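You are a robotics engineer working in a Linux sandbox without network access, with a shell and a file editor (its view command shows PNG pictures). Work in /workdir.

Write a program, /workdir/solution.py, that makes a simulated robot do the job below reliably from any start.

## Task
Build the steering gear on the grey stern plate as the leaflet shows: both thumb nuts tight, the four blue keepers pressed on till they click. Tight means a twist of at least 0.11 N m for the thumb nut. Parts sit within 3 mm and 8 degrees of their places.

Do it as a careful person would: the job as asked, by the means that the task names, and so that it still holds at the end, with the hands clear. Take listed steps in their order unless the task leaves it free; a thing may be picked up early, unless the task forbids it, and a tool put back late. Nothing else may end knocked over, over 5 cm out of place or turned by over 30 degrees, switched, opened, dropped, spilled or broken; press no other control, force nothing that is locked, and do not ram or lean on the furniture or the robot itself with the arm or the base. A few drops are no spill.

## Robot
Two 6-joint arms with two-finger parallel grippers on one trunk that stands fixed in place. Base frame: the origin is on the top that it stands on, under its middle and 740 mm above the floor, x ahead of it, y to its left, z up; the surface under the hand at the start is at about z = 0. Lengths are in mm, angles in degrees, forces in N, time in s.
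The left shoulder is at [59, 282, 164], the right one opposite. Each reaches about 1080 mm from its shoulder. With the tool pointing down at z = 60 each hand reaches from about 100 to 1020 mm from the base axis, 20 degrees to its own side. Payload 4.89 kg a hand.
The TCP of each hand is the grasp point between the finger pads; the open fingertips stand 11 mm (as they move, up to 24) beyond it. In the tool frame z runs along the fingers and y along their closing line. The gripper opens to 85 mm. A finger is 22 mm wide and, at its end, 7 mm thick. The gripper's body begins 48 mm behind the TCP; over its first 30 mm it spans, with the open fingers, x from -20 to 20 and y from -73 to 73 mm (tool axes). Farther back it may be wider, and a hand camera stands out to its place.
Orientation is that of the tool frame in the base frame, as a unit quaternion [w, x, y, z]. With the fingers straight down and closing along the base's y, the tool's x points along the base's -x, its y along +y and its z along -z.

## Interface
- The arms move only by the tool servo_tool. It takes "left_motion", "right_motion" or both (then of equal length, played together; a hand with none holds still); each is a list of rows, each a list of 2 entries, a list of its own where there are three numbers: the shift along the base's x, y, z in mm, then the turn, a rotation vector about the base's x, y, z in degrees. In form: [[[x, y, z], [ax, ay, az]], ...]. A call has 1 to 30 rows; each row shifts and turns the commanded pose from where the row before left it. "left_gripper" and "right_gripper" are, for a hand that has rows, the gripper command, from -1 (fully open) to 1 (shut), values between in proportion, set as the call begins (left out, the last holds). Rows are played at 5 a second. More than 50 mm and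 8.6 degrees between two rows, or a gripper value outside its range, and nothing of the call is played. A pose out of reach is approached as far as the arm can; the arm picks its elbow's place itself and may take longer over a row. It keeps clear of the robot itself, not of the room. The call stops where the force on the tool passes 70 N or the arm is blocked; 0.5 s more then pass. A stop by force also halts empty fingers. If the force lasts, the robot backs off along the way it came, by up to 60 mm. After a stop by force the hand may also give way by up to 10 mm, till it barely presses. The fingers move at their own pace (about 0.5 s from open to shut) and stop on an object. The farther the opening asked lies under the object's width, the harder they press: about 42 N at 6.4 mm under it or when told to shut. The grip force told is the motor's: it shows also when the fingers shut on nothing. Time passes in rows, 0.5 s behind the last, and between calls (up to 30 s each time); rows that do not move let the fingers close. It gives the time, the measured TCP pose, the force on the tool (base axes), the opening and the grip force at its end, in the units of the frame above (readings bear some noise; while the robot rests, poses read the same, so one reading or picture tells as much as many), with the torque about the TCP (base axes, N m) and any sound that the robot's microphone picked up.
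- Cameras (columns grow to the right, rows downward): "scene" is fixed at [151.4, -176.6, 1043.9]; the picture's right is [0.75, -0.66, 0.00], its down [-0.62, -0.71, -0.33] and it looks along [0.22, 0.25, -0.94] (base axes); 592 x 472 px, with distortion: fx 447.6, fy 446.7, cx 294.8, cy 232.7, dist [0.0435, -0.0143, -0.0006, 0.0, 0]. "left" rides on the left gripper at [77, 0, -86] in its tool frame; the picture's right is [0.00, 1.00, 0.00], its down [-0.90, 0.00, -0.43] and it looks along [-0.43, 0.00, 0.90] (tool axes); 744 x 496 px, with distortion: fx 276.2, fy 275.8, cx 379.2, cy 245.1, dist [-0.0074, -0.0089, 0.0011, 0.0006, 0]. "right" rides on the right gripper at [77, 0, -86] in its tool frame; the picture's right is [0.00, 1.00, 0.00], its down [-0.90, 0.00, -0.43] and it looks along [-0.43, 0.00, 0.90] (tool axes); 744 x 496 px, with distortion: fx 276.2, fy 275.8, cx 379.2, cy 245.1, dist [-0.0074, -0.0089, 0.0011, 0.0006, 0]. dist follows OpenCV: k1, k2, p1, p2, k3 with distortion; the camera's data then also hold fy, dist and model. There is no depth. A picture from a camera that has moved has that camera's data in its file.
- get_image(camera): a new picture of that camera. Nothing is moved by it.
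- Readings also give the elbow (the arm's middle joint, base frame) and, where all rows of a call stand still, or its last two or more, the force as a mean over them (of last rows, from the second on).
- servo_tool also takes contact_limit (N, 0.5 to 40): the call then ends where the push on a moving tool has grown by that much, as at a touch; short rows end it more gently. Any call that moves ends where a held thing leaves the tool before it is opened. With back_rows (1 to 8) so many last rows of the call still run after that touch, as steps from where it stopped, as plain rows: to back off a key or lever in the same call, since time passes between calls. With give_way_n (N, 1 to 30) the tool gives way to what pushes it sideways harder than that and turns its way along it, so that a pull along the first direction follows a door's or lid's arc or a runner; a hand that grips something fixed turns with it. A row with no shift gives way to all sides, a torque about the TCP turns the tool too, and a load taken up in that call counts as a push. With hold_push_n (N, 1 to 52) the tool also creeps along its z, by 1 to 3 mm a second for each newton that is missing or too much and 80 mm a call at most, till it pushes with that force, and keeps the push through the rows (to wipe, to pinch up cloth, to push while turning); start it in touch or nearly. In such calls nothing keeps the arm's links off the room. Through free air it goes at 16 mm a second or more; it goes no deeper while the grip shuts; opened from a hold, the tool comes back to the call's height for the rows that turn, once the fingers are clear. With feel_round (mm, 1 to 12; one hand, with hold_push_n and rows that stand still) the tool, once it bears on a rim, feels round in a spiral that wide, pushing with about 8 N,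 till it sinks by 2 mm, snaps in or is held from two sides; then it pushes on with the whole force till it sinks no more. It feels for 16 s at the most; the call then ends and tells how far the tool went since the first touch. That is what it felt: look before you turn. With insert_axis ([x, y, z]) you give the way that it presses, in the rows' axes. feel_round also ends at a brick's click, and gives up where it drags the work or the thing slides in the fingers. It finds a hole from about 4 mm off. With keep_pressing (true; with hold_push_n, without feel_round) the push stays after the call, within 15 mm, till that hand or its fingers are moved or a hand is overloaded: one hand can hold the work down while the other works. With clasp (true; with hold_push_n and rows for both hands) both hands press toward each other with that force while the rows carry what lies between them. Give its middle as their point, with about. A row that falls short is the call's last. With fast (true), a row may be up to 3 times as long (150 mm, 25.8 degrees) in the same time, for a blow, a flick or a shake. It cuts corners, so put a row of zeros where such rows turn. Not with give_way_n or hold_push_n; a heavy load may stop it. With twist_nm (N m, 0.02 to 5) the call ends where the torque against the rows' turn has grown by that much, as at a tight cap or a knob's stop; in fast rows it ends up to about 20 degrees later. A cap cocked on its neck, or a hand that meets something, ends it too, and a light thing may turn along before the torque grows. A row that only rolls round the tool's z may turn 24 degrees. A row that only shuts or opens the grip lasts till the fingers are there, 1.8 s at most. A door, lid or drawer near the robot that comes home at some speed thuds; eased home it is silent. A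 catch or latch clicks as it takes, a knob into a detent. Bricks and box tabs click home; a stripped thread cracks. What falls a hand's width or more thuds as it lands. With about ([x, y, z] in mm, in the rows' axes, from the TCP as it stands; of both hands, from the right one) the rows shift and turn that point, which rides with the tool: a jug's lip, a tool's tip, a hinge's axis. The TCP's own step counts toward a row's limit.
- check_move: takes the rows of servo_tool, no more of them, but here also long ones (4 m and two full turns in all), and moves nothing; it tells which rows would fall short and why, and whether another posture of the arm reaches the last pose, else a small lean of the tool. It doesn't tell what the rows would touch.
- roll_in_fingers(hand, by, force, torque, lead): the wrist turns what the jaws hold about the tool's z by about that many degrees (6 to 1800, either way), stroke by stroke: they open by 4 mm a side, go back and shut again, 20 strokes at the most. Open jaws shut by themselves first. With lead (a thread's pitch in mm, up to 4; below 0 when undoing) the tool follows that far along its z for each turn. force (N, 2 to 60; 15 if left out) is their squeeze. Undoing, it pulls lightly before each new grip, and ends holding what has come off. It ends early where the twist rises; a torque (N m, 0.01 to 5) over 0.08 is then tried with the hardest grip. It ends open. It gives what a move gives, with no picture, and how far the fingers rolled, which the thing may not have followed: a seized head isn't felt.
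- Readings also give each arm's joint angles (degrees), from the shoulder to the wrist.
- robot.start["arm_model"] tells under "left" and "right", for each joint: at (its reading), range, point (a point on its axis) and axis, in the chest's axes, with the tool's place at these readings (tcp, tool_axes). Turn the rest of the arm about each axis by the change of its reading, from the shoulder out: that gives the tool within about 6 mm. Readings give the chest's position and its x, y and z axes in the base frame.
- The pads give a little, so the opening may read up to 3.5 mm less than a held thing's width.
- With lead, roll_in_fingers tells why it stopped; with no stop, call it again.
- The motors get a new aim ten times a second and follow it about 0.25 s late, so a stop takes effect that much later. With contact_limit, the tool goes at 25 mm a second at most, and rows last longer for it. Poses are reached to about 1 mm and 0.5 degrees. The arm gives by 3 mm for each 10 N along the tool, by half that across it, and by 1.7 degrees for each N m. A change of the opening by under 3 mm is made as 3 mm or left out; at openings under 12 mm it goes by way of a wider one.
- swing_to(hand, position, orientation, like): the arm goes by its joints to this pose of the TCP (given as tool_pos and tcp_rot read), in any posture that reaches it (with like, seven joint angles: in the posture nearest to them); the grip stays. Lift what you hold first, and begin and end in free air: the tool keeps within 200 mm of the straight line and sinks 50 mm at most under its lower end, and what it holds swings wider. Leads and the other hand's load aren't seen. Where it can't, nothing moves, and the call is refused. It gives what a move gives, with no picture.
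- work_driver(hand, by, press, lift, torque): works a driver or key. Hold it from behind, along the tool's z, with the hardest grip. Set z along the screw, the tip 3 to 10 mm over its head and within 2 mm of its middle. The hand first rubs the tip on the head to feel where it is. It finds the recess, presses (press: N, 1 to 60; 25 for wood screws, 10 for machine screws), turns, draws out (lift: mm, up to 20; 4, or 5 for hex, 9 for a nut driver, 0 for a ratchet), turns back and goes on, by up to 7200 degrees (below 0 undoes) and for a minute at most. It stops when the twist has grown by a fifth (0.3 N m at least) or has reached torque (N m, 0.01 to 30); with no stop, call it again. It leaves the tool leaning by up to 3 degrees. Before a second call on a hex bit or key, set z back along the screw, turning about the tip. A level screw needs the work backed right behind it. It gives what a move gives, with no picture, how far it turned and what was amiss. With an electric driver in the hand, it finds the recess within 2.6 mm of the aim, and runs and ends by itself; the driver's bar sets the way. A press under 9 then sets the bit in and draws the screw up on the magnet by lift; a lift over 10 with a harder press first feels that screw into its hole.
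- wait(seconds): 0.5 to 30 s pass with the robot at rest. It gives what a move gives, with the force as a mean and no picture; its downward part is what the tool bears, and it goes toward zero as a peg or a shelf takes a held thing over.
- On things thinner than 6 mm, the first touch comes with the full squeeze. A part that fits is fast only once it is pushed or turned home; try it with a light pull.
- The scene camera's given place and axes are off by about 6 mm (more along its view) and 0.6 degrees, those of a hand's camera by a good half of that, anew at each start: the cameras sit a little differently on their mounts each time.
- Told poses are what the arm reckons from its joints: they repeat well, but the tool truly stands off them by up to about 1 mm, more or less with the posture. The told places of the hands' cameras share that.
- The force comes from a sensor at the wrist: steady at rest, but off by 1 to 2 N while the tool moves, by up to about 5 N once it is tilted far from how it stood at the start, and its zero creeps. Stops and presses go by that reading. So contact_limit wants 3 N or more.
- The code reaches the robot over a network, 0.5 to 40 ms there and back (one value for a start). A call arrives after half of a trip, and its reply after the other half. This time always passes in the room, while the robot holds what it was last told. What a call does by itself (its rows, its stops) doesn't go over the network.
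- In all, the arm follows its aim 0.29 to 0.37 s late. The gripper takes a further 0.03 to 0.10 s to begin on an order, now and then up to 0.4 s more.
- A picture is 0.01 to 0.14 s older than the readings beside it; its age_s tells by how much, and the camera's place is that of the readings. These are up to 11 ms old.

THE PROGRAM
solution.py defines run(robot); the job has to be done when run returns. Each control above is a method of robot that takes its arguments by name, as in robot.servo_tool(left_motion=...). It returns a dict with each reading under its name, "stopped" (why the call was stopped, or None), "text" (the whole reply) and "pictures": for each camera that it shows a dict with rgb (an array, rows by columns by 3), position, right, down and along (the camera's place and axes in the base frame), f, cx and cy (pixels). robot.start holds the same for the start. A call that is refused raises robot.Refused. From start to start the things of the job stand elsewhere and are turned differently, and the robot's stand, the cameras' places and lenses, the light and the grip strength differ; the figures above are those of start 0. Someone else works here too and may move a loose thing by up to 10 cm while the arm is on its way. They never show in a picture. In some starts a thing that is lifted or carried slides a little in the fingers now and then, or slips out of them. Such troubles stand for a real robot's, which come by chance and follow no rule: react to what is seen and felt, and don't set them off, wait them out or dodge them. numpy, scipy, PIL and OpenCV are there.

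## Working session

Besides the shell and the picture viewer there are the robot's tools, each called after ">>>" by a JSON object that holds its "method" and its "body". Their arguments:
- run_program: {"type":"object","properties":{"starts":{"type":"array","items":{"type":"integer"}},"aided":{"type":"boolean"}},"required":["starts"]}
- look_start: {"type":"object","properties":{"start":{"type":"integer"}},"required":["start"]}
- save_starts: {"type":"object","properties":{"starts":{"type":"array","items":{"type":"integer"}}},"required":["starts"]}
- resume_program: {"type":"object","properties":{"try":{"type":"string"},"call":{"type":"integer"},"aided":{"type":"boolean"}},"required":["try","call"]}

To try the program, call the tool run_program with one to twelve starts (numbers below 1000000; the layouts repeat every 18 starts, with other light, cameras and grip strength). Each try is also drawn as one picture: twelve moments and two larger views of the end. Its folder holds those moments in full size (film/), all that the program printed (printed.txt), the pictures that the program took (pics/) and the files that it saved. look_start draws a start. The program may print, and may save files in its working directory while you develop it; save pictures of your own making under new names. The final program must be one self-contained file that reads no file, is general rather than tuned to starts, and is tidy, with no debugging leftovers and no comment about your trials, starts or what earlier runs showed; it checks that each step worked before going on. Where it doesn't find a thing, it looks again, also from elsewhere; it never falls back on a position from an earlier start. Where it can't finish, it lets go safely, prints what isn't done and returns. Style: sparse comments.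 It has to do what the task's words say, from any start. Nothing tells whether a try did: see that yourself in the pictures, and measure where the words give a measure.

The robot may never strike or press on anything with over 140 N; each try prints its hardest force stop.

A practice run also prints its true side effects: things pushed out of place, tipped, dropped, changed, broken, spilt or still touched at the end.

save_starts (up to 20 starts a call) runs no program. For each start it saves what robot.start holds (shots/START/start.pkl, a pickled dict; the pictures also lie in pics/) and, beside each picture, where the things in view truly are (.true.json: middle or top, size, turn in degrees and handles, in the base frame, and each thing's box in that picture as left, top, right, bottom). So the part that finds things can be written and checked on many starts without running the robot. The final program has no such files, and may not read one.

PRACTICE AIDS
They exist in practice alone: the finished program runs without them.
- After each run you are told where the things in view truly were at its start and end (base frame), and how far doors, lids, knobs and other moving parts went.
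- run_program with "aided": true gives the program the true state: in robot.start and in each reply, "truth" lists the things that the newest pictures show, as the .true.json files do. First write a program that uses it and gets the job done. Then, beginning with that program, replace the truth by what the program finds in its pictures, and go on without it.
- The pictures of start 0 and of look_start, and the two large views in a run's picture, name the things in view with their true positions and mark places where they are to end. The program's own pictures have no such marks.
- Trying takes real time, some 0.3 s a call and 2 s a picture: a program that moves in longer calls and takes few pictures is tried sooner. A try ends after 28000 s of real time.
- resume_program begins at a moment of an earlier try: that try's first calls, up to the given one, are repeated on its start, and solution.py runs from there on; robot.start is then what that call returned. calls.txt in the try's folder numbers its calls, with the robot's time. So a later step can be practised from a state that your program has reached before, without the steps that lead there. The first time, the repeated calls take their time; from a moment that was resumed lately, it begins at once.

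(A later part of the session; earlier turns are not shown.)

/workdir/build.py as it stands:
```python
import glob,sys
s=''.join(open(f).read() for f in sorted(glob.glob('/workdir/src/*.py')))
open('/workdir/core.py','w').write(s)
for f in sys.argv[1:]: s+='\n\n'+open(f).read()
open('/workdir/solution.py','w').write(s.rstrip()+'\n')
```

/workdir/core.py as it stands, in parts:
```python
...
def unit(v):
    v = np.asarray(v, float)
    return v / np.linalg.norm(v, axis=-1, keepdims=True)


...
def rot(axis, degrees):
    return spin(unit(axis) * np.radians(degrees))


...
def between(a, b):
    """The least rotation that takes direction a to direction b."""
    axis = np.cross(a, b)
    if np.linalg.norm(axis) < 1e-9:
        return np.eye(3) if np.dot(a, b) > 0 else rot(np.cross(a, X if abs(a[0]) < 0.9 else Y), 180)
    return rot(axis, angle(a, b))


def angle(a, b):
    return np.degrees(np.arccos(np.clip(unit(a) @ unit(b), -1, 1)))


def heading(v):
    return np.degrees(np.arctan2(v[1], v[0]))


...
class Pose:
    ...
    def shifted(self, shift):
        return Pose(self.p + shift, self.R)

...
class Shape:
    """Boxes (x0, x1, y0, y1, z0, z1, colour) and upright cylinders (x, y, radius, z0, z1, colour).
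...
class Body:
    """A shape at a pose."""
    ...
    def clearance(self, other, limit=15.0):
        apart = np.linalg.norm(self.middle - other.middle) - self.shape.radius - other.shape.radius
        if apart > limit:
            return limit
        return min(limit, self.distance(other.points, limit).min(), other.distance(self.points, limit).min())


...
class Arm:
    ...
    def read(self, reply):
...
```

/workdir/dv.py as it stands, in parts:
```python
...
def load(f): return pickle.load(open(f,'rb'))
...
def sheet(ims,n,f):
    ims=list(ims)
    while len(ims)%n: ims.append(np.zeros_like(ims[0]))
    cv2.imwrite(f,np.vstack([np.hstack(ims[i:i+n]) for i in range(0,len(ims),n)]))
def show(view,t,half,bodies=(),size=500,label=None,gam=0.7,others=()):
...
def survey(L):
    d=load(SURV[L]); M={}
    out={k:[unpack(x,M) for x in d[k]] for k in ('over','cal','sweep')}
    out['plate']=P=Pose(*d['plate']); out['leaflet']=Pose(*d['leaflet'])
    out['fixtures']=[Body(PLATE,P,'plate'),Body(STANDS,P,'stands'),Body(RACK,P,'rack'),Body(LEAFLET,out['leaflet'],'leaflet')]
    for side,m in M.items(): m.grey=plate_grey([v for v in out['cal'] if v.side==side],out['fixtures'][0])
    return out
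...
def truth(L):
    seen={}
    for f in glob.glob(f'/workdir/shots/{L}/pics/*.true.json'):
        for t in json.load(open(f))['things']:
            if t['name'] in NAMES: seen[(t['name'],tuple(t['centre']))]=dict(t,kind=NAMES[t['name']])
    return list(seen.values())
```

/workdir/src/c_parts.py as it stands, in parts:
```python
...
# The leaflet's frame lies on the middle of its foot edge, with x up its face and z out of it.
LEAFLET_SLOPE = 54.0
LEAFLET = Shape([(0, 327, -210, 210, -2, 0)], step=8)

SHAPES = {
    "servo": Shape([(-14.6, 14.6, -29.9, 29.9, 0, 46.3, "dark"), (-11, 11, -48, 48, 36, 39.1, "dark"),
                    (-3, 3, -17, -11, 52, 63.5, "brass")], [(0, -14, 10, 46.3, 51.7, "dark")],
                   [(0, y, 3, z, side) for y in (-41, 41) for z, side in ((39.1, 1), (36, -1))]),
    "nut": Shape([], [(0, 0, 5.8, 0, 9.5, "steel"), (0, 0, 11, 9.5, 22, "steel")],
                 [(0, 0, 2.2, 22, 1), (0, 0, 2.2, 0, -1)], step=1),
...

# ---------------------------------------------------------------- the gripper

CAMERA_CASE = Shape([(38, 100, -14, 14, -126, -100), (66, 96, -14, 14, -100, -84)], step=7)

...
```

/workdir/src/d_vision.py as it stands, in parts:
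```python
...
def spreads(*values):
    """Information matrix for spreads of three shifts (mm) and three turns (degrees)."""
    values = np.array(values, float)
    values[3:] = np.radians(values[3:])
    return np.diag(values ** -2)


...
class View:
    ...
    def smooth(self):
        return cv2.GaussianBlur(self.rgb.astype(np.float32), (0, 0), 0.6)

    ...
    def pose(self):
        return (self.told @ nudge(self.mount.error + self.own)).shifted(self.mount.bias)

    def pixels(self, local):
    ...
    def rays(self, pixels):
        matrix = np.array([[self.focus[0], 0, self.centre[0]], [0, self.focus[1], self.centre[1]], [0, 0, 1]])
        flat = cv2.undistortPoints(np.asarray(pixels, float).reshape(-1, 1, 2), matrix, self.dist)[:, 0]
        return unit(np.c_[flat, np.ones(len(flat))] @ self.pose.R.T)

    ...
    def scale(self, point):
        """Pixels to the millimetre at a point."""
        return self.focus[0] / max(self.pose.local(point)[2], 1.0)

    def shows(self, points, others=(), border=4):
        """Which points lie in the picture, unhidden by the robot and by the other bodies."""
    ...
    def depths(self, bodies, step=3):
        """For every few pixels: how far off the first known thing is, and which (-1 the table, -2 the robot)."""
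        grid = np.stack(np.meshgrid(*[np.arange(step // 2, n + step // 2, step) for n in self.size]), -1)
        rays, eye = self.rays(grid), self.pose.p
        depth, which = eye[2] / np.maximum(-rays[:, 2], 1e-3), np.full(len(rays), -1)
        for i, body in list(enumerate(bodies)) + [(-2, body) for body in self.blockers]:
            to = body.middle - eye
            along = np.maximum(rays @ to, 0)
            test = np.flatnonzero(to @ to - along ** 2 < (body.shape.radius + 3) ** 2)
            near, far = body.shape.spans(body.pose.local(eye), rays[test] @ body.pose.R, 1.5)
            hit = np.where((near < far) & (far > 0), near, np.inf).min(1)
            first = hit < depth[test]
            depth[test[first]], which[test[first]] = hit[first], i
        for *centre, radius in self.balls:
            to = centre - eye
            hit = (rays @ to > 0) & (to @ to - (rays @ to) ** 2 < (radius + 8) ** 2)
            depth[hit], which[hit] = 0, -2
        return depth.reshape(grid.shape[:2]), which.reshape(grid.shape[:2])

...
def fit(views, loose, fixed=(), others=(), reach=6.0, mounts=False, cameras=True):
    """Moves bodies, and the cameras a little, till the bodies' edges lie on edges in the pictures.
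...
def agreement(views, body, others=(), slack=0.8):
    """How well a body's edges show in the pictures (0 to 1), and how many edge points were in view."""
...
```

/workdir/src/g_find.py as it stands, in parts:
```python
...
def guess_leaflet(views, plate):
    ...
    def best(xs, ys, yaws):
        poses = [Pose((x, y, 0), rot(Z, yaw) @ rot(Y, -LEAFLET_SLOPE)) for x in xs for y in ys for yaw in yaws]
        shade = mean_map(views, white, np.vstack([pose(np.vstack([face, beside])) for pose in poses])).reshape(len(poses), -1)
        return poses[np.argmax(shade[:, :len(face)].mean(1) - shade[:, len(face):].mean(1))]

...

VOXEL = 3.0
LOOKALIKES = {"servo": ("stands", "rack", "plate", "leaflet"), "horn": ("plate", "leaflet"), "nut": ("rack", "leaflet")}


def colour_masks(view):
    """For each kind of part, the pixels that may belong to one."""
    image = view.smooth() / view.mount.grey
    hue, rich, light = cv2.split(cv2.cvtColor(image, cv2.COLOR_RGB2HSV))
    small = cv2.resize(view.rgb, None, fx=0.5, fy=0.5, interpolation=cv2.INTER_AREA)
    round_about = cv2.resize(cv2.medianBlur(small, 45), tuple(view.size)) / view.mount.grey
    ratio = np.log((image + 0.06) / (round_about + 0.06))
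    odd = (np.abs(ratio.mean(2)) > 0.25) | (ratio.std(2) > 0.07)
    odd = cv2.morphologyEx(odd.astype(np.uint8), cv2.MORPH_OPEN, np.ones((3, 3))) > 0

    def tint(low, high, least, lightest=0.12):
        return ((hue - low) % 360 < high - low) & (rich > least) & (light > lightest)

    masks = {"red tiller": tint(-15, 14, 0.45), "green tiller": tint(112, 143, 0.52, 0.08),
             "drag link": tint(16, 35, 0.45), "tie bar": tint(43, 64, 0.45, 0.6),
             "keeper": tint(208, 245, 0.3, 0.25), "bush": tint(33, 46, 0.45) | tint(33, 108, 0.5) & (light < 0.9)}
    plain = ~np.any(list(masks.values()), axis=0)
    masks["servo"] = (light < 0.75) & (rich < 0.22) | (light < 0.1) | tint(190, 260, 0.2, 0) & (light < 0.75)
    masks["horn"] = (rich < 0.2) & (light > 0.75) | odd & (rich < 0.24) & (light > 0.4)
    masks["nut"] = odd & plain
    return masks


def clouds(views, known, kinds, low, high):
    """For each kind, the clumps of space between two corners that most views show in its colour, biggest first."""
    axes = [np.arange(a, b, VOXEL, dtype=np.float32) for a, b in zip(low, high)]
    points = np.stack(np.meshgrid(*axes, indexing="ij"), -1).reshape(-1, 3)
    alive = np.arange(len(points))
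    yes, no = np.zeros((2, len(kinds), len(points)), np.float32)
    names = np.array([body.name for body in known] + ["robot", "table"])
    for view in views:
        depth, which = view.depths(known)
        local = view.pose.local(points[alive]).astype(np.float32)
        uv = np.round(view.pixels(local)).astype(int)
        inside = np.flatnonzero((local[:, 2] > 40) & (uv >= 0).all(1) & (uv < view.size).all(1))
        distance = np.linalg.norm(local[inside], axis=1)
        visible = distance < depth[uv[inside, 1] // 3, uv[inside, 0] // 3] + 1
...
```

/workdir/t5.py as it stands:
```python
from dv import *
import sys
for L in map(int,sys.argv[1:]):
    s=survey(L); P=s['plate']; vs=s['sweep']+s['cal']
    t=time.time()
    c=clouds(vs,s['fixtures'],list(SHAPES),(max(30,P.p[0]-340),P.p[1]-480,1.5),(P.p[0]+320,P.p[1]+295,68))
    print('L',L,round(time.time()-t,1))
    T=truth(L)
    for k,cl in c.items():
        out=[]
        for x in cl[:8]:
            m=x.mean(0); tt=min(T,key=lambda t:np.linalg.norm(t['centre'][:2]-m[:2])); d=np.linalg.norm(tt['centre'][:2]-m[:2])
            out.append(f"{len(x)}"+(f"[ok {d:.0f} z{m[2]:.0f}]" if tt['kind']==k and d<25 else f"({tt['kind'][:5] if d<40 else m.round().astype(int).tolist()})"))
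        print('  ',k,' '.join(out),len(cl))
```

View /workdir/v/a.png

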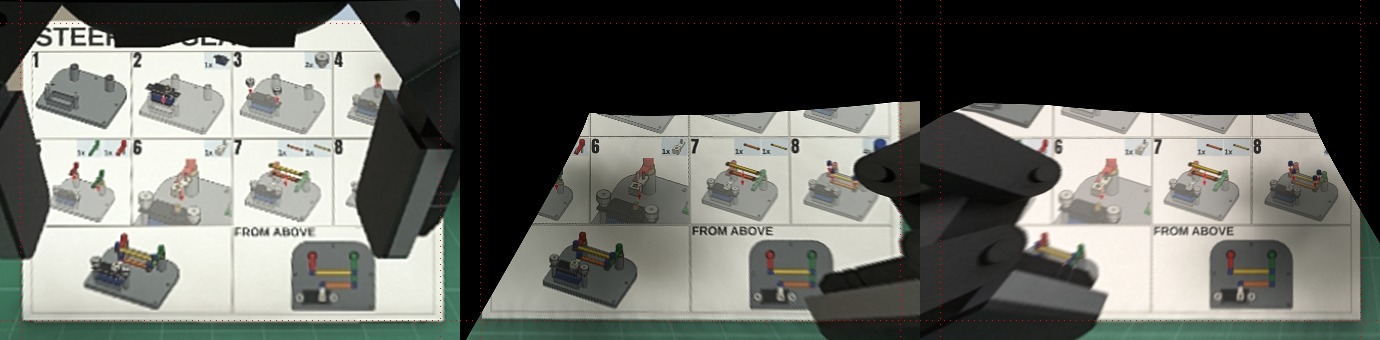

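```bash
cd /workdir && python3 - <<'EOF'
s=open('src/c_parts.py').read()
s=s.replace('''LEAFLET_SLOPE = 54.0
LEAFLET = Shape([(0, 327, -210, 210, -2, 0)], step=8)
''','''LEAFLET_SLOPE, LEAFLET_FOOT = 60.2, 5.0
LEAFLET_FACE = Shape([(0, 298, -210, 210, -2, 0)],
                     lines=[((7, -202, 0), (7, 202, 0), 1)] + [((7, y, 0), (260, y, 0), 1) for y in (-202, 202)], step=8)
LEAFLET = Shape([(-2, 300, -212, 212, -180, 1.5)], step=8)
''')
open('src/c_parts.py','w').write(s)
s=open('src/g_find.py').read()
s=s.replace("poses = [Pose((x, y, 0), rot(Z, yaw)","poses = [Pose((x, y, LEAFLET_FOOT), rot(Z, yaw)")
i=s.index("VOXEL = 3.0")
s=s[:i]+'''VOXEL = 3.0
GREY_KINDS = ("servo", "horn", "nut")


def colour_masks(view, behind):
    """For each kind of part: the pixels that speak for it, and those that say nothing.

    behind names, for every third pixel, the known thing that would show there without the part.
    """
    def showing(*names):
        return np.kron(np.isin(behind, names), np.ones((3, 3), bool))[:view.size[1], :view.size[0]]

    def tint(low, high, least, darkest=0.12):
        return ((hue - low) % 360 < high - low) & (rich > least) & (light > darkest)

    hue, rich, light = cv2.split(cv2.cvtColor(view.smooth() / view.mount.grey, cv2.COLOR_RGB2HSV))
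    masks = {"red tiller": tint(-15, 14, 0.45), "green tiller": tint(112, 143, 0.52, 0.08),
             "drag link": tint(16, 35, 0.45), "tie bar": tint(43, 64, 0.45, 0.6),
             "keeper": tint(208, 245, 0.3, 0.25), "bush": tint(33, 46, 0.45) | tint(33, 108, 0.5) & (light < 0.9)}
    masks = {kind: (mask, showing(kind)) for kind, mask in masks.items()}
    table, grey = showing("table"), rich < 0.23
    odd = np.zeros_like(table)
    for name in ("plate", "stands"):
        flat = cv2.erode(showing(name).astype(np.float32), np.ones((5, 5)))
        usual = cv2.blur(light * flat, (41, 41)) / (cv2.blur(flat, (41, 41)) + 1e-6)
        odd |= (flat > 0) & (np.abs(np.log((light + 0.05) / (usual + 0.05))) > 0.2)
    dark = (light < 0.75) & (grey | tint(190, 260, 0, 0)) | (light < 0.1)
    masks["servo"] = dark & (table | odd), dark
    masks["horn"] = grey & (light > 0.6) & (table | odd | showing("stands") & (light > 0.9)), grey & ~table
    masks["nut"] = grey & table | odd & (rich < 0.5), ~table
    return masks


def clouds(views, known, kinds, low, high):
    """For each kind, the clumps of space between two corners that most views show in its colour, biggest first."""
    axes = [np.arange(a, b, VOXEL, dtype=np.float32) for a, b in zip(low, high)]
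    points = np.stack(np.meshgrid(*axes, indexing="ij"), -1).reshape(-1, 3)
    alive = np.arange(len(points))
    yes, no = np.zeros((2, len(kinds), len(points)), np.float32)
    names = np.array([body.name for body in known] + ["robot", "table"])
    for view in views:
        depth, which = view.depths(known)
        local = view.pose.local(points[alive]).astype(np.float32)
        uv = np.round(view.pixels(local)).astype(int)
        inside = np.flatnonzero((local[:, 2] > 40) & (uv >= 0).all(1) & (uv < view.size).all(1))
        distance = np.linalg.norm(local[inside], axis=1)
        visible = distance < depth[uv[inside, 1] // 3, uv[inside, 0] // 3] + 1
        at, (u, v) = alive[inside[visible]], uv[inside[visible]].T
        weight = np.minimum(1.0, 330 / distance[visible]) ** 2
        masks = colour_masks(view, names[which])
        for k, kind in enumerate(kinds):
            mask, mute = masks[kind]
            mask = mask & ~mute if kind not in GREY_KINDS else cv2.erode(mask.astype(np.uint8), np.ones((3, 3)))
            hit = cv2.dilate(mask.astype(np.uint8), np.ones((5, 5) if kind in GREY_KINDS else (3, 3)))[v, u] > 0
            yes[k, at] += weight * hit
            no[k, at] += weight * ~hit * np.where(mute[v, u], 0.3, 1)
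        alive = alive[(no[:, alive] < 2.5 + yes[:, alive]).any(0)]
    found = {}
    for k, kind in enumerate(kinds):
        solid = (yes[k] > min(1.6, 0.45 * len(views))) & (no[k] < 0.4 * yes[k])
        for body in known:
            solid[solid] = body.distance(points[solid], 5) > (3 if kind in GREY_KINDS or body.name == "leaflet" else 0)
        labels, count = ndimage.label(solid.reshape([len(axis) for axis in axes]), np.ones((3, 3, 3)))
        labels = labels.ravel()[solid]
        clumps = [points[solid][labels == i].astype(float) for i in range(1, count + 1)]
        found[kind] = sorted((clump for clump in clumps if len(clump) >= 8), key=len, reverse=True)
    return found
'''
open('src/g_find.py','w').write(s)
s=open('dv.py').read()
s=s.replace("out['leaflet']=Pose(*d['leaflet'])\n","""lf=Body(LEAFLET_FACE,Pose(d['leaflet'][0]*(1,1,0)+(0,0,5),rot(Z,heading(d['leaflet'][1][:,0]))@rot(Y,-LEAFLET_SLOPE)))
    fit(out['over']+out['sweep'],[(lf,spreads(8,8,0.5,0.1,0.1,2))],reach=14,cameras=False); out['leaflet']=lf.pose
""")
s=s.replace("Body(LEAFLET,out['leaflet'],'leaflet')]","Body(LEAFLET,out['leaflet'],'leaflet'),Body(Shape([(-70,45,-45,45,100,215)],[(0,0,53,0,100)],step=20),Pose(),'trunk')]")
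open('dv.py','w').write(s)
s=open('t5.py').read()
s=s.replace("c=clouds(vs,s['fixtures'],list(SHAPES),","c=clouds(vs,s['fixtures'],list(GREY_KINDS),")
open('t5.py','w').write(s)
EOF
python3 build.py; (python3 t5.py 7 3 15 > o1.txt & python3 t5.py 5 6 9 > o2.txt; wait; cat o1.txt o2.txt)
```

```text
L 7 14.1
   servo 5219[ok 1 z29] 431([133, -383, 18]) 187([90, 355, 6]) 174([261, 112, 29]) 162([399, 240, 25]) 136([275, -339, 63]) 100([399, -85, 21]) 80(keepe) 21
   horn 433[ok 3 z10] 309(nut) 86(nut) 40([263, 160, 19]) 27([256, 131, 34]) 16(red t) 12([390, 159, 8]) 12([395, 18, 22]) 10
   nut 3350(servo) 2266([272, 111, 36]) 570(horn) 460([135, -383, 20]) 323[ok 2 z20] 291([373, 24, 32]) 286[ok 2 z14] 205([399, 239, 26]) 30
L 3 13.7
   servo 5359[ok 3 z30] 257([77, 352, 6]) 216([131, -381, 15]) 182([258, 108, 31]) 166([395, 240, 25]) 132(bush) 74([291, 108, 22]) 62(keepe) 19
   horn 645[ok 3 z10] 313(nut) 279(nut) 75(green) 65(red t) 44([252, 118, 36]) 23(green) 18(red t) 14
   nut 2743(servo) 1496([265, 107, 38]) 672(horn) 530[ok 2 z21] 294[ok 3 z21] 285(bush) 264([134, -381, 20]) 257([77, 352, 6]) 29
L 15 12.8
   servo 6494[ok 2 z31] 1777([124, -390, 21]) 330(nut) 185([208, 60, 28]) 134(horn) 125([349, -133, 21]) 108(bush) 69([316, -15, 34]) 21
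   horn 489[ok 3 z12] 340(nut) 31([207, 110, 18]) 27([203, 72, 34]) 26(red t) 18([203, 45, 34]) 18([222, 50, 22]) 16([338, 108, 12]) 11
   nut 4230(servo) 2409([221, 56, 38]) 1906([126, -391, 24]) 770(horn) 649[ok 1 z21] 349[ok 1 z20] 178([352, -133, 21]) 157([313, -16, 35]) 23
L 5 14.1
   servo 5098[ok 2 z28] 462([134, -383, 18]) 191([93, 355, 8]) 164([399, 239, 26]) 138([260, 111, 26]) 94([398, -86, 22]) 52(nut) 46(horn) 22
   horn 586[ok 7 z11] 313(nut) 308(nut) 52(red t) 36(green) 31([256, 123, 34]) 25([265, 161, 19]) 24([388, 122, 34]) 13
   nut 3698(servo) 2242([273, 108, 37]) 649(horn) 510([136, -383, 21]) 474[ok 2 z19] 455[ok 2 z20] 202([399, 238, 27]) 191([93, 355, 8]) 25
L 6 14.3
   servo 5051[ok 2 z27] 388(nut) 372([79, 352, 8]) 338([134, -383, 17]) 154([398, 238, 25]) 148([260, 112, 26]) 119([402, -85, 19]) 94(green) 19
   horn 501[ok 3 z10] 288(nut) 286(nut) 71(green) 31([273, 99, 20]) 29([263, 160, 19]) 22([392, 19, 26]) 20([395, 154, 9]) 11
   nut 2396(servo) 2238([273, 108, 36]) 1094[ok 8 z21] 667(horn) 372([79, 352, 8]) 371([135, -383, 19]) 298[ok 1 z20] 284(green) 23
L 9 13.1
   servo 6305[ok 4 z28] 240([131, -381, 17]) 227([85, 354, 8]) 177([258, 110, 29]) 170([396, 241, 26]) 103([397, -84, 21]) 92([291, 110, 23]) 81(keepe) 24
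   horn 648[ok 5 z13] 337(nut) 201(nut) 87(green) 67(red t) 40([252, 113, 34]) 16([224, -133, 11]) 15(red t) 13
   nut 3931(servo) 2045([270, 110, 37]) 735(horn) 517[ok 2 z20] 390(green) 259[ok 1 z20] 252([131, -381, 18]) 227([85, 354, 8]) 25
```

```bash
cd /workdir && python3 - <<'EOF'
s=open('src/d_vision.py').read()
s=s.replace('''        """For every few pixels: how far off the first known thing is, and which (-1 the table, -2 the robot)."""''','''        """For every few pixels: how far off and how high the first known thing is, and which (-1 table, -2 robot)."""''')
s=s.replace('''        return depth.reshape(grid.shape[:2]), which.reshape(grid.shape[:2])''','''        return [values.reshape(grid.shape[:2]) for values in (depth, eye[2] + depth * rays[:, 2], which)]''')
open('src/d_vision.py','w').write(s)
s=open('src/g_find.py').read()
s=s.replace('''        depth, which = view.depths(known)
''','''        depth, height, which = view.depths(known)
        behind = names[which]
        for name, level in (("plate", 13.5), ("stands", 5.3)):
            behind[(behind == name) & (np.abs(height - level) > 1)] = "post"
''')
s=s.replace("masks = colour_masks(view, names[which])","masks = colour_masks(view, behind)")
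s=s.replace('''    """For each kind, the clumps of space between two corners that most views show in its colour, biggest first."""''','''    """For each kind, the points between two corners that most views show in its colour."""''')
i=s.index("    found = {}\n    for k, kind in enumerate(kinds):")
s=s[:i]+'''    solid = (yes > min(1.6, 0.45 * len(views))) & (no < 0.4 * yes)
    return {kind: points[solid[k]].astype(float) for k, kind in enumerate(kinds)}


def clumps(cloud, known, margin):
    """The cloud's separate clumps outside the known things."""
    for body in known:
        cloud = cloud[body.distance(cloud, 6) > max(margin, 3 * (body.name == "leaflet"))]
    if len(cloud) < 8:
        return []
    cells = tuple(np.round((cloud - cloud.min(0)) / VOXEL).astype(int).T)
    solid = np.zeros(np.max(cells, axis=1) + 1, bool)
    solid[cells] = True
    labels = ndimage.label(solid, np.ones((3, 3, 3)))[0][cells]
    return [cloud[labels == label] for label in np.unique(labels) if np.sum(labels == label) >= 8]


@functools.lru_cache(maxsize=None)
def coloured_core(kind):
    """Points that fill the part, without its pins and stock."""
    shape = SHAPES[kind]
    points = np.stack(np.meshgrid(*[np.arange(a + 0.7, b, 1.5) for a, b in zip(shape.low, shape.high)]), -1).reshape(-1, 3)
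    thick = Shape(shape.boxes, shape.cylinders[shape.cylinders[:, 2] > 4], step=10)
    return points[thick.distance(points) < 0.8]


def long_axis(points):
    return np.linalg.eigh(np.cov(points.T))[1][:, -1]


def guesses(kind, clump):
    """The poses that a part may have in a clump of its colour."""
    core = coloured_core(kind)
    if kind in ROUND:
        turns = [between(Z, axis) for axis in [Z, -Z] + [rot(Z, yaw) @ (1, 0, 0.1) for yaw in range(0, 360, 30)]]
    else:
        boxy = kind in ("servo", "horn")
        axis = long_axis(clump * (1, 1, not boxy))
        own = (Y if kind == "servo" else X) if boxy else long_axis(core)
        rolls = range(0, 360, 90) if boxy else (0, 45, 90, 135) if kind in LINKS else range(0, 360, 30)
        level = [rot(Z, heading(sign * axis)) @ between(own, (1, 0, sign * axis[2] / np.hypot(*axis[:2])))
                 if kind != "servo" else rot(Z, heading(sign * axis) - 90) for sign in (1, -1)]
        turns = [rot(axis, roll) @ R for roll in rolls for R in level[:1 if kind in LINKS else 2]]
    poses = []
    for R in turns:
        turned = core @ R.T
        shift = clump.mean(0) - turned.mean(0)
        if kind in ROUND:
            shift[2] = np.percentile(clump[:, 2], 92) - turned[:, 2].max() - 2
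        shift[2] = max(shift[2], -(SHAPES[kind].points @ R[2]).min())
        poses.append(Pose(shift, R))
    return poses


def best_views(views, body, others, count):
    """The views that show a body best, from directions that differ."""
    marks = body.points[::max(1, len(body.points) // 25)]
    merit = np.array([view.shows(marks, others).mean() * min(view.scale(body.middle), 2.0) for view in views])
    sights = unit([view.pose.p - body.middle for view in views])
    chosen = []
    while len(chosen) < count and merit.max() > 0.1:
        chosen.append(views[merit.argmax()])
        merit *= np.clip(np.linalg.norm(sights - sights[merit.argmax()], axis=1) / 0.6, 0, 1)
    return chosen


def identify(kind, clump, views, known):
    """The part that fits a clump best, and how surely it is one (0 to 1)."""
    bodies = [Body(SHAPES[kind], pose, kind) for pose in guesses(kind, clump)]
    near = [body for body in known if body.distance(clump.mean(0)[None])[0] < 130]
    views = best_views(views, bodies[0], near, 4)

    def sureness(body):
        score, count = agreement(views, body, near, slack=1.0)
        sunk = max(0.0, -body.points[:, 2].min() - 2.5)
        return score * min(1, count / 60) * np.sqrt(np.mean(body.distance(clump) < 5)) / (1 + 0.2 * sunk)

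    if len(views) < 2:
        return bodies[0], 0.0
    for reach, keep in ((6, 3), (3, 1)):
        for body in bodies:
            fit(views, [(body, spreads(4, 4, 4, 10, 10, 10))], others=near, reach=reach, cameras=False)
        bodies = sorted(bodies, key=sureness, reverse=True)[:keep]
    return bodies[0], sureness(bodies[0])


def find_parts(views, known, wanted, low, high):
    """The wanted parts (kind: how many) that show between two corners, each with its sureness."""
    found = []
    cloud = clouds(views, known, list(wanted), low, high)
    for kind in sorted(wanted, key=list(KIT).index):
        size = len(coloured_core(kind)) / 8 * 1.5 + 60
        for _ in range(wanted[kind]):
            things = known + [body for body, _ in found]
            best = None, 0.42
            candidates = clumps(cloud[kind], things, 3.5 if kind in GREY_KINDS else 0)
            for clump in sorted(candidates, key=lambda clump: abs(np.log(len(clump) / size)))[:6]:
                if best[1] < 0.62 and 0.08 < len(clump) / size < 6:
                    best = max(best, identify(kind, clump, views, things), key=lambda pair: pair[1])
            if best[0]:
                found.append(best)
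                cloud[kind] = cloud[kind][best[0].distance(cloud[kind], 8) > 5]
    return found
'''
open('src/g_find.py','w').write(s)
s=open('src/c_parts.py').read()
s=s.replace('''

# ---------------------------------------------------------------- the gripper''','''KIT = {"drag link": 1, "tie bar": 1, "red tiller": 1, "green tiller": 1, "servo": 1, "bush": 2, "keeper": 4, "horn": 1, "nut": 2}
ROUND, LINKS, TILLERS = ("nut", "bush", "keeper"), ("tie bar", "drag link"), ("red tiller", "green tiller")


# ---------------------------------------------------------------- the gripper''')
open('src/c_parts.py','w').write(s)
s=open('dv.py').read()
s=s.replace("[(0,0,53,0,100)],step=20),Pose(),'trunk')]","[(0,0,53,0,100),(60,420,92,0,60),(60,-420,92,0,60)],step=20),Pose(),'trunk')]")
open('dv.py','w').write(s)
EOF
python3 build.py; cat > t6.py <<'EOF'
from dv import *
import sys,core
for L in map(int,sys.argv[1:]):
    s=survey(L); P=s['plate']; vs=s['sweep']+s['cal']
    t=time.time()
    f=find_parts(vs,s['fixtures'],KIT,(max(30,P.p[0]-340),P.p[1]-480,1.5),(P.p[0]+320,P.p[1]+295,68))
    T=truth(L); out=[]
    for b,sc in f:
        tt=min((t for t in T if t['kind']==b.name),key=lambda t:np.linalg.norm(t['centre']-b.middle)); d=np.linalg.norm(tt['centre']-b.middle)
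        tilt=angle(b.pose.R[:,2],Z)
        if b.name in LINKS: tilt=min(tilt,180-tilt)
        bad=d>5 or abs(tilt-tt['tilt'])>8
        out.append(f"{b.name[:4]} {sc:.2f}"+(f" **d{d:.0f} tilt{tilt:.0f}/{tt['tilt']}**" if bad else ''))
    print('L',L,round(time.time()-t),len(f),'|'.join(out),flush=True)
    pickle.dump([(b.name,b.pose.p,b.pose.R) for b,_ in f],open(f'v/found{L}.pkl','wb'))
EOF
export OMP_NUM_THREADS=1 OPENBLAS_NUM_THREADS=1; (python3 t6.py 7 3 15 > o1.txt 2>&1 & python3 t6.py 5 6 9 > o2.txt 2>&1; wait; cat o1.txt o2.txt)
```

```text
L 7 26 14 drag 0.62|tie  0.74|red  0.69|gree 0.80|serv 0.74|bush 0.79|bush 0.85|keep 0.84|keep 0.84|keep 0.84|keep 0.85|horn 0.80|nut 0.72|nut 0.60 **d9 tilt179/0**
L 3 29 14 drag 0.61|tie  0.72|red  0.71|gree 0.69|serv 0.68|bush 0.84|bush 0.76|keep 0.74|keep 0.77|keep 0.76|keep 0.85|horn 0.72|nut 0.71|nut 0.51 **d310 tilt13/9**
L 15 35 14 drag 0.60|tie  0.71|red  0.71|gree 0.78|serv 0.68|bush 0.84|bush 0.85|keep 0.86|keep 0.83|keep 0.81|keep 0.91|horn 0.69|nut 0.52 **d4 tilt70/0**|nut 0.48 **d339 tilt83/6**
L 5 24 14 drag 0.65|tie  0.75|red  0.77|gree 0.82|serv 0.77|bush 0.85|bush 0.80|keep 0.86|keep 0.83|keep 0.85|keep 0.83|horn 0.72|nut 0.70|nut 0.71
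L 6 28 14 drag 0.65|tie  0.77|red  0.77|gree 0.77|serv 0.79|bush 0.81|bush 0.86|keep 0.84|keep 0.84|keep 0.86|keep 0.82|horn 0.79|nut 0.76|nut 0.60
L 9 34 14 drag 0.61|tie  0.75|red  0.71|gree 0.64 **d6 tilt89/90**|serv 0.70|bush 0.83|bush 0.81|keep 0.85|keep 0.82|keep 0.81|keep 0.85|horn 0.65|nut 0.72|nut 0.51 **d8 tilt177/8**
```

```bash
cd /workdir && export OMP_NUM_THREADS=1 OPENBLAS_NUM_THREADS=1; (python3 t6.py 0 1 2 4 8 10 > o1.txt 2>&1 & python3 t6.py 11 12 13 14 16 17 > o2.txt 2>&1; wait; cat o1.txt o2.txt | sed -e 's/keep 0...|//g' -e 's/bush 0.[78].|//g')
cat > t7.py <<'EOF'
from dv import *
import sys
ims=[]
for a in sys.argv[1:]:
    L,k,i=a.split(','); L=int(L); s=survey(L); vs=s['sweep']+s['cal']
    B=[Body(SHAPES[n],Pose(p,R),n) for n,p,R in load(f'v/found{L}.pkl')]
    t=[t for t in truth(L) if t['kind'].startswith(k)]
    t=max(t,key=lambda t:min(np.linalg.norm(b.middle-t['centre']) for b in B if b.name==t['kind']))
    probe=Body(SHAPES[t['kind']],Pose(np.array(t['centre'])-SHAPES[t['kind']].middle))
    bv=best_views(vs,probe,s['fixtures'],5)
    near=[b for b in B if np.linalg.norm(b.middle-t['centre'])<30]
    ims+=[show(v,t['centre'],int(i),near,size=300,label=f'L{L}',others=s['fixtures']) for v in bv]+[np.zeros((300,300,3),np.uint8)]*(5-len(bv))
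sheet(ims,5,'v/a.png')
EOF
python3 t7.py 7,nut,30 3,nut,30 15,nut,30 9,nut,30 9,green,55
```

```text
L 0 28 14 drag 0.63|tie  0.78|red  0.76|gree 0.78|serv 0.75|horn 0.79|nut 0.74|nut 0.59 **d380 tilt102/0**
L 1 28 14 drag 0.64|tie  0.75|red  0.74|gree 0.80|serv 0.75|horn 0.73|nut 0.68|nut 0.75
L 2 31 14 drag 0.64|tie  0.71|red  0.75|gree 0.82|serv 0.76|horn 0.72|nut 0.74|nut 0.55 **d9 tilt177/0**
L 4 31 14 drag 0.62|tie  0.72|red  0.47 **d13 tilt95/90**|gree 0.82|serv 0.80|keep 0.80 **d318 tilt0/0**|horn 0.70|nut 0.69|nut 0.76
L 8 29 14 drag 0.61|tie  0.69|red  0.74|gree 0.76|serv 0.69|horn 0.73|nut 0.57 **d10 tilt174/0**|nut 0.54 **d10 tilt178/0**
L 10 32 14 drag 0.65|tie  0.75|red  0.69|gree 0.80|serv 0.70|horn 0.71|nut 0.58 **d353 tilt97/0**|nut 0.56 **d9 tilt179/0**
L 11 35 14 drag 0.63|tie  0.74|red  0.65|gree 0.82|serv 0.76|horn 0.77|nut 0.75|nut 0.47 **d9 tilt173/9**
L 12 30 14 drag 0.64|tie  0.74|red  0.74|gree 0.80|serv 0.76|horn 0.77|nut 0.75|nut 0.55 **d10 tilt176/0**
L 13 36 14 drag 0.61|tie  0.69|red  0.72|gree 0.80|serv 0.70|horn 0.70|nut 0.70|nut 0.52 **d9 tilt178/0**
L 14 31 14 drag 0.63|tie  0.73|red  0.77|gree 0.77|serv 0.77|horn 0.83|nut 0.73|nut 0.63 **d364 tilt86/0**
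L 16 22 14 drag 0.63|tie  0.68|red  0.75|gree 0.74|serv 0.67|horn 0.68|nut 0.70|nut 0.71
L 17 31 14 drag 0.64|tie  0.67|red  0.68|gree 0.69|serv 0.71|horn 0.74|nut 0.73|nut 0.62 **d431 tilt11/0**
```

View /workdir/v/a.png

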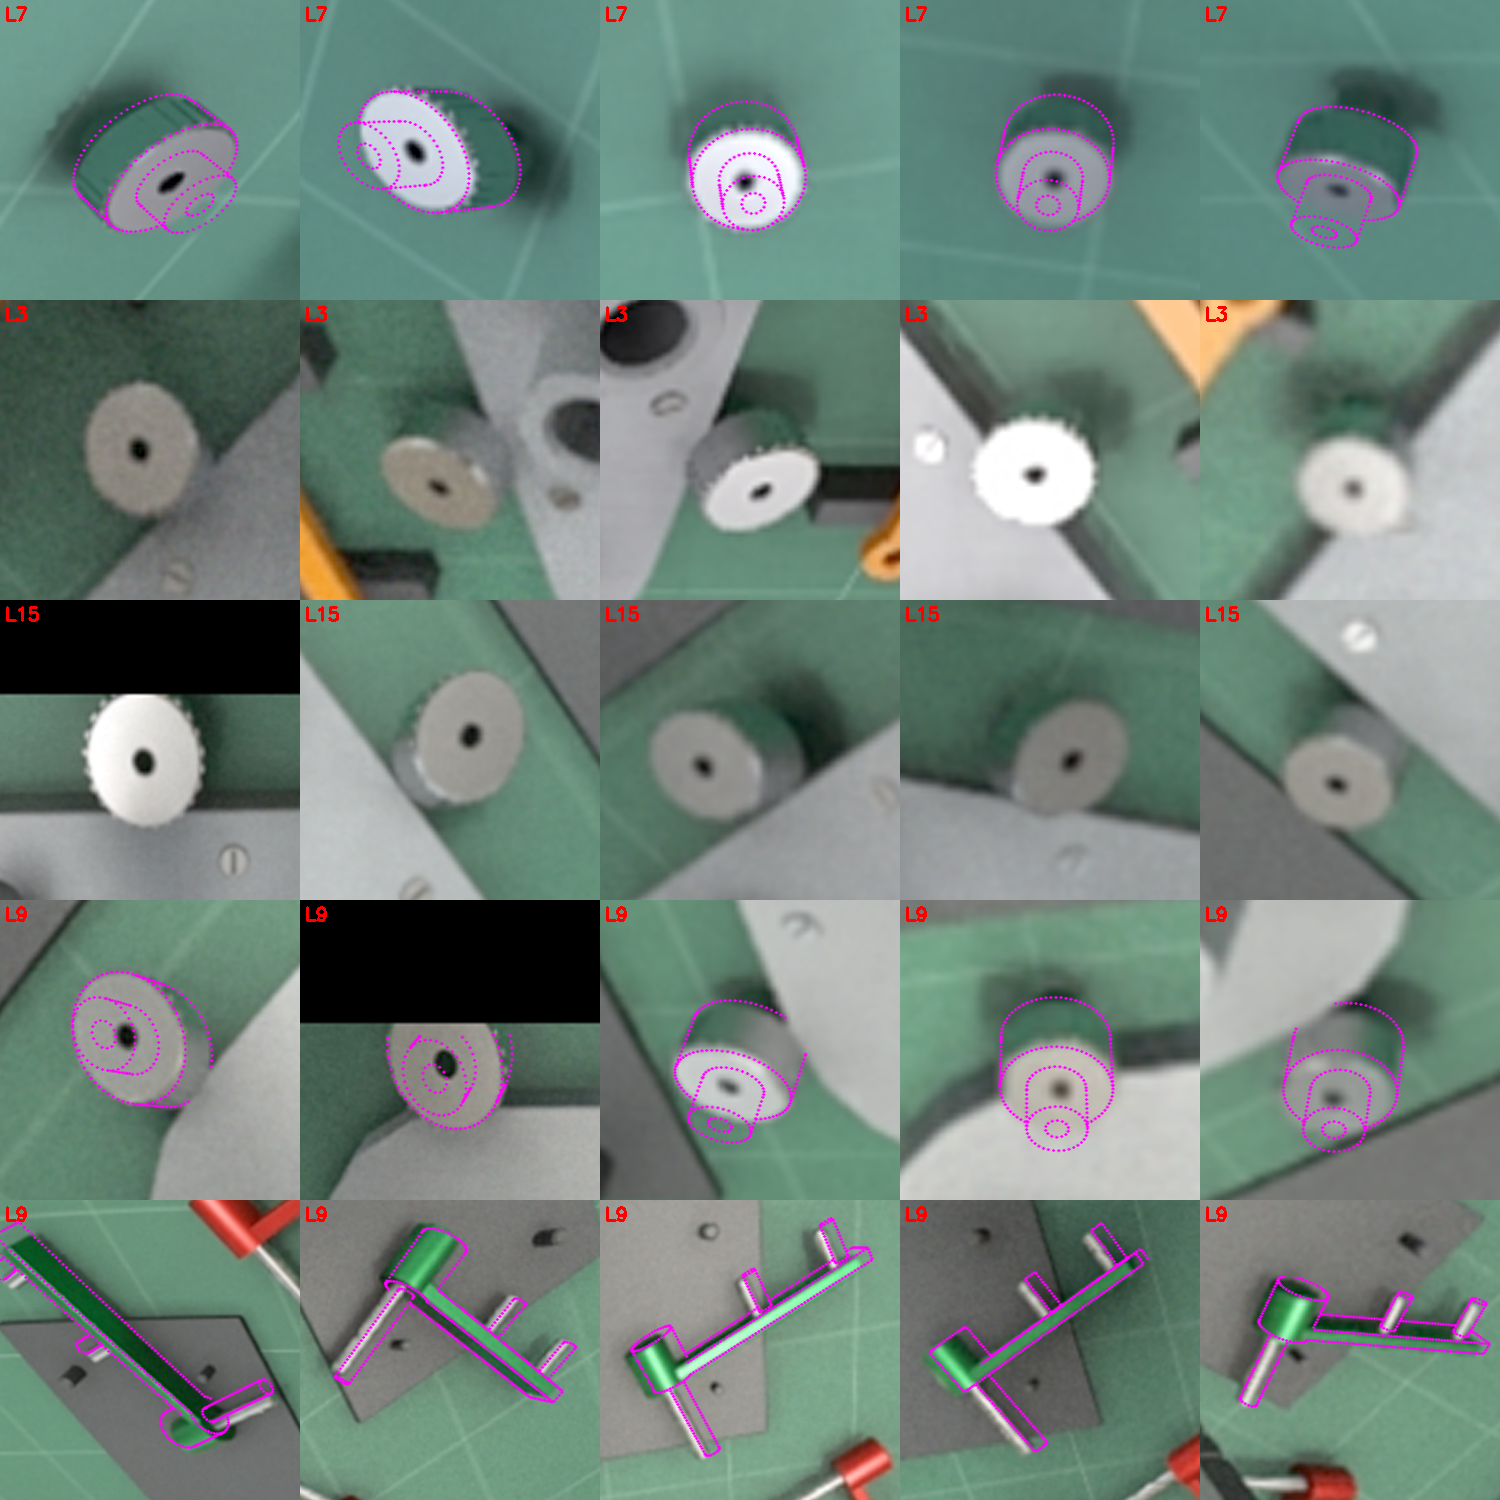

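```bash
cd /workdir && python3 - <<'EOF'
s=open('src/g_find.py').read()
i=s.index("    poses = []\n    for R in turns:"); j=s.index("def best_views")
s=s[:i]+'''    poses = []
    frame = rot(Z, heading(long_axis(clump)))
    for R in turns:
        turned = core @ R.T
        spans = [np.percentile(points @ frame, (2, 98), axis=0).mean(0) for points in (clump, turned)]
        body = Body(SHAPES[kind], Pose(frame @ (spans[0] - spans[1]), R))
        drop = headroom(body, near)
        poses.append(body.pose.shifted(-Z * (drop if abs(drop) < 14 else 0)))
    return poses


def headroom(body, near):
    """How far a body would fall; below zero where it is sunk in."""
    points = body.points
    drops = [points[:, 2].min()]
    for thing in near:
        lifts = np.arange(-15, 6.0)
        free = [thing.distance(points[::3] + Z * lift, 1).min() > -1.5 for lift in lifts]
        if free[-1] and not all(free):
            drops.append(-lifts[np.flatnonzero(np.logical_not(free))[-1]] - 2)
    return min(drops)


def fitness(body, views, near):
    """How well a body shows in the views where it is, and rests on something there (0 to 1)."""
    score, count = agreement(views, body, near, slack=1.0)
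    gap = min([body.points[:, 2].min()] + [body.clearance(thing) for thing in near])
    return score * min(1, count / 60) / (1 + 0.12 * max(0, abs(gap) - 2))


'''+s[j:]
s=s.replace("def guesses(kind, clump):","def guesses(kind, clump, near):")
i=s.index("def identify"); j=s.index("def find_parts")
s=s[:i]+'''def refit(body, views, near, reach, cameras=False):
    fit(views, [(body, spreads(4, 4, 4, 10, 10, 10))], others=near, reach=reach, cameras=cameras)
    return body


def settle(bodies, views, near):
    """The best of these guesses once they are fitted to the views, and its fitness."""
    def ranked(bodies):
        return sorted(((body, fitness(body, views, near)) for body in bodies), key=lambda pair: -pair[1])

    leaders = [body for body, _ in ranked(refit(body, views, near, 6) for body in bodies)[:3]]
    best = leaders[0]
    leaders += [Body(best.shape, best.pose.shifted(4 * way), best.name) for way in np.vstack([best.pose.R.T, -best.pose.R.T])]
    return ranked(refit(body, views, near, 4) for body in leaders)[0]


def identify(kind, clump, views, known):
    """The part that fits a clump best, and how surely it is one (0 to 1)."""
    near = [body for body in known if body.distance(clump.mean(0)[None])[0] < 110]
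    bodies = [Body(SHAPES[kind], pose, kind) for pose in guesses(kind, clump, near)]
    views = best_views(views, bodies[0], near, 4)
    if len(views) < 2:
        return bodies[0], 0.0
    body, score = settle(bodies, views, near)
    return body, score * min(1.0, 1.6 * np.mean(body.distance(clump) < 6))


'''+s[j:]
open('src/g_find.py','w').write(s)
s=open('t6.py').read()
s=s.replace('''f" **d{d:.0f} tilt{tilt:.0f}/{tt['tilt']}**"''','''f" **d{d:.0f} tilt{tilt:.0f}/{tt['tilt']} {P.local(b.middle).round()}**"''')
open('t6.py','w').write(s)
EOF
python3 build.py; export OMP_NUM_THREADS=1 OPENBLAS_NUM_THREADS=1; (python3 t6.py 0 2 4 8 10 3 7 9 > o1.txt 2>&1 & python3 t6.py 11 12 13 14 15 17 6 5 > o2.txt 2>&1; wait; cat o1.txt o2.txt | sed -e 's/keep 0.[789].|//g' -e 's/bush 0.[78].|//g')
```

```text
L 0 30 14 drag 0.87|tie  0.93|red  0.78|gree 0.81|serv 0.84|horn 0.88|nut 0.82|nut 0.81
L 2 24 14 drag 0.86|tie  0.89|red  0.77|gree 0.82|serv 0.83|horn 0.83|nut 0.84|nut 0.82
L 4 23 14 drag 0.86|tie  0.89|red  0.52 **d28 tilt82/90 [-212.  252.   18.]**|gree 0.83|serv 0.83|keep 0.87 **d318 tilt0/0 [-248. -139.    7.]**|horn 0.81|nut 0.80|nut 0.83
L 8 20 14 drag 0.85|tie  0.88|red  0.76|gree 0.79|serv 0.78|horn 0.80|nut 0.81|nut 0.80
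L 10 20 14 drag 0.87|tie  0.87|red  0.76|gree 0.83|serv 0.80|horn 0.78|nut 0.81|nut 0.79
L 3 22 14 drag 0.84|tie  0.89|red  0.77|gree 0.79|serv 0.75|horn 0.81|nut 0.76|nut 0.77
L 7 22 14 drag 0.84|tie  0.85|red  0.75|gree 0.84|serv 0.81|horn 0.87|nut 0.78|nut 0.74
L 9 21 14 drag 0.88|tie  0.94|red  0.74|gree 0.83|serv 0.82|horn 0.86|nut 0.81|nut 0.78
L 11 33 14 drag 0.89|tie  0.92|red  0.73|gree 0.85|serv 0.82|horn 0.89|nut 0.79|nut 0.82
L 12 21 14 drag 0.86|tie  0.92|red  0.78|gree 0.79|serv 0.84|bush 0.90|horn 0.84|nut 0.80|nut 0.79
L 13 23 14 drag 0.86|tie  0.90|red  0.77|gree 0.81|serv 0.78|horn 0.79|nut 0.77|nut 0.77
L 14 24 14 drag 0.86|tie  0.91|red  0.81|gree 0.81|serv 0.83|horn 0.90|nut 0.85|nut 0.83
L 15 23 14 drag 0.84|tie  0.89|red  0.78|gree 0.72|serv 0.78|horn 0.81|nut 0.76|nut 0.80
L 17 22 14 drag 0.84|tie  0.87|red  0.73|gree 0.74|serv 0.78|horn 0.84|nut 0.78|nut 0.79
L 6 26 14 drag 0.88|tie  0.92|red  0.81|gree 0.80|serv 0.83|horn 0.88|nut 0.83|nut 0.55 **d44 tilt100/0 [-95. 143.  16.]**
L 5 21 14 drag 0.87|tie  0.88|red  0.80|gree 0.84|serv 0.83|horn 0.83|nut 0.80|nut 0.80
```

```bash
cd /workdir && python3 - <<'EOF'
s=open('src/g_find.py').read()
s=s.replace('''    odd = np.zeros_like(table)
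    for name in ("plate", "stands"):
        flat = cv2.erode(showing(name).astype(np.float32), np.ones((5, 5)))
        usual = cv2.blur(light * flat, (41, 41)) / (cv2.blur(flat, (41, 41)) + 1e-6)
        odd |= (flat > 0) & (np.abs(np.log((light + 0.05) / (usual + 0.05))) > 0.2)
''','''    paler, darker = np.zeros((2, *table.shape), bool)
    for name in ("plate", "stands"):
        flat = cv2.erode(showing(name).astype(np.float32), np.ones((5, 5)))
        usual = cv2.blur(light * flat, (61, 61)) / (cv2.blur(flat, (61, 61)) + 1e-6)
        paler |= (flat > 0) & (light > 1.2 * usual)
        darker |= (flat > 0) & (light < 0.7 * usual)
    warm = tint(10, 60, 0.045, 0.3) & showing("plate", "stands")
''')
s=s.replace('''    masks["servo"] = dark & (table | odd), dark
    masks["horn"] = grey & (light > 0.6) & (table | odd | showing("stands") & (light > 0.9)), grey & ~table
    masks["nut"] = grey & table | odd & (rich < 0.5), ~table
''','''    masks["servo"] = dark & (table | darker), dark
    masks["horn"] = grey & (light > 0.6) & (table | paler | warm), grey & ~table
    masks["nut"] = grey & (table | paler | warm), ~table
''')
s=s.replace("best = None, 0.42","best = None, 0.45").replace("if best[1] < 0.62 and","if best[1] < SURE and").replace('GREY_KINDS = ("servo", "horn", "nut")','GREY_KINDS = ("servo", "horn", "nut")\nSURE = 0.66')
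open('src/g_find.py','w').write(s)
EOF
python3 build.py; export OMP_NUM_THREADS=1 OPENBLAS_NUM_THREADS=1; (python3 t6.py 6 3 9 > o1.txt 2>&1 & python3 t6.py 11 15 1 16 > o2.txt 2>&1; wait; cat o1.txt o2.txt | sed -e 's/keep 0.[789].|//g' -e 's/bush 0.[78].|//g');  python3 t7.py 4,red,55 6,nut,30
```

```text
L 6 24 14 drag 0.88|tie  0.92|red  0.81|gree 0.80|serv 0.83|horn 0.88|nut 0.83|nut 0.84
L 3 23 14 drag 0.84|tie  0.89|red  0.77|gree 0.79|serv 0.75|horn 0.81|nut 0.76|nut 0.77
L 9 23 14 drag 0.88|tie  0.94|red  0.74|gree 0.83|serv 0.82|horn 0.86|nut 0.81|nut 0.78
L 11 25 14 drag 0.89|tie  0.92|red  0.73|gree 0.85|serv 0.82|horn 0.89|nut 0.79|nut 0.82
L 15 24 14 drag 0.84|tie  0.89|red  0.78|gree 0.72|serv 0.78|horn 0.81|nut 0.80|nut 0.76
L 1 22 14 drag 0.88|tie  0.93|red  0.71|gree 0.83|serv 0.79|horn 0.86|nut 0.77|nut 0.84
L 16 25 14 drag 0.86|tie  0.88|red  0.76|gree 0.77|serv 0.76|horn 0.77|nut 0.77|nut 0.77
```

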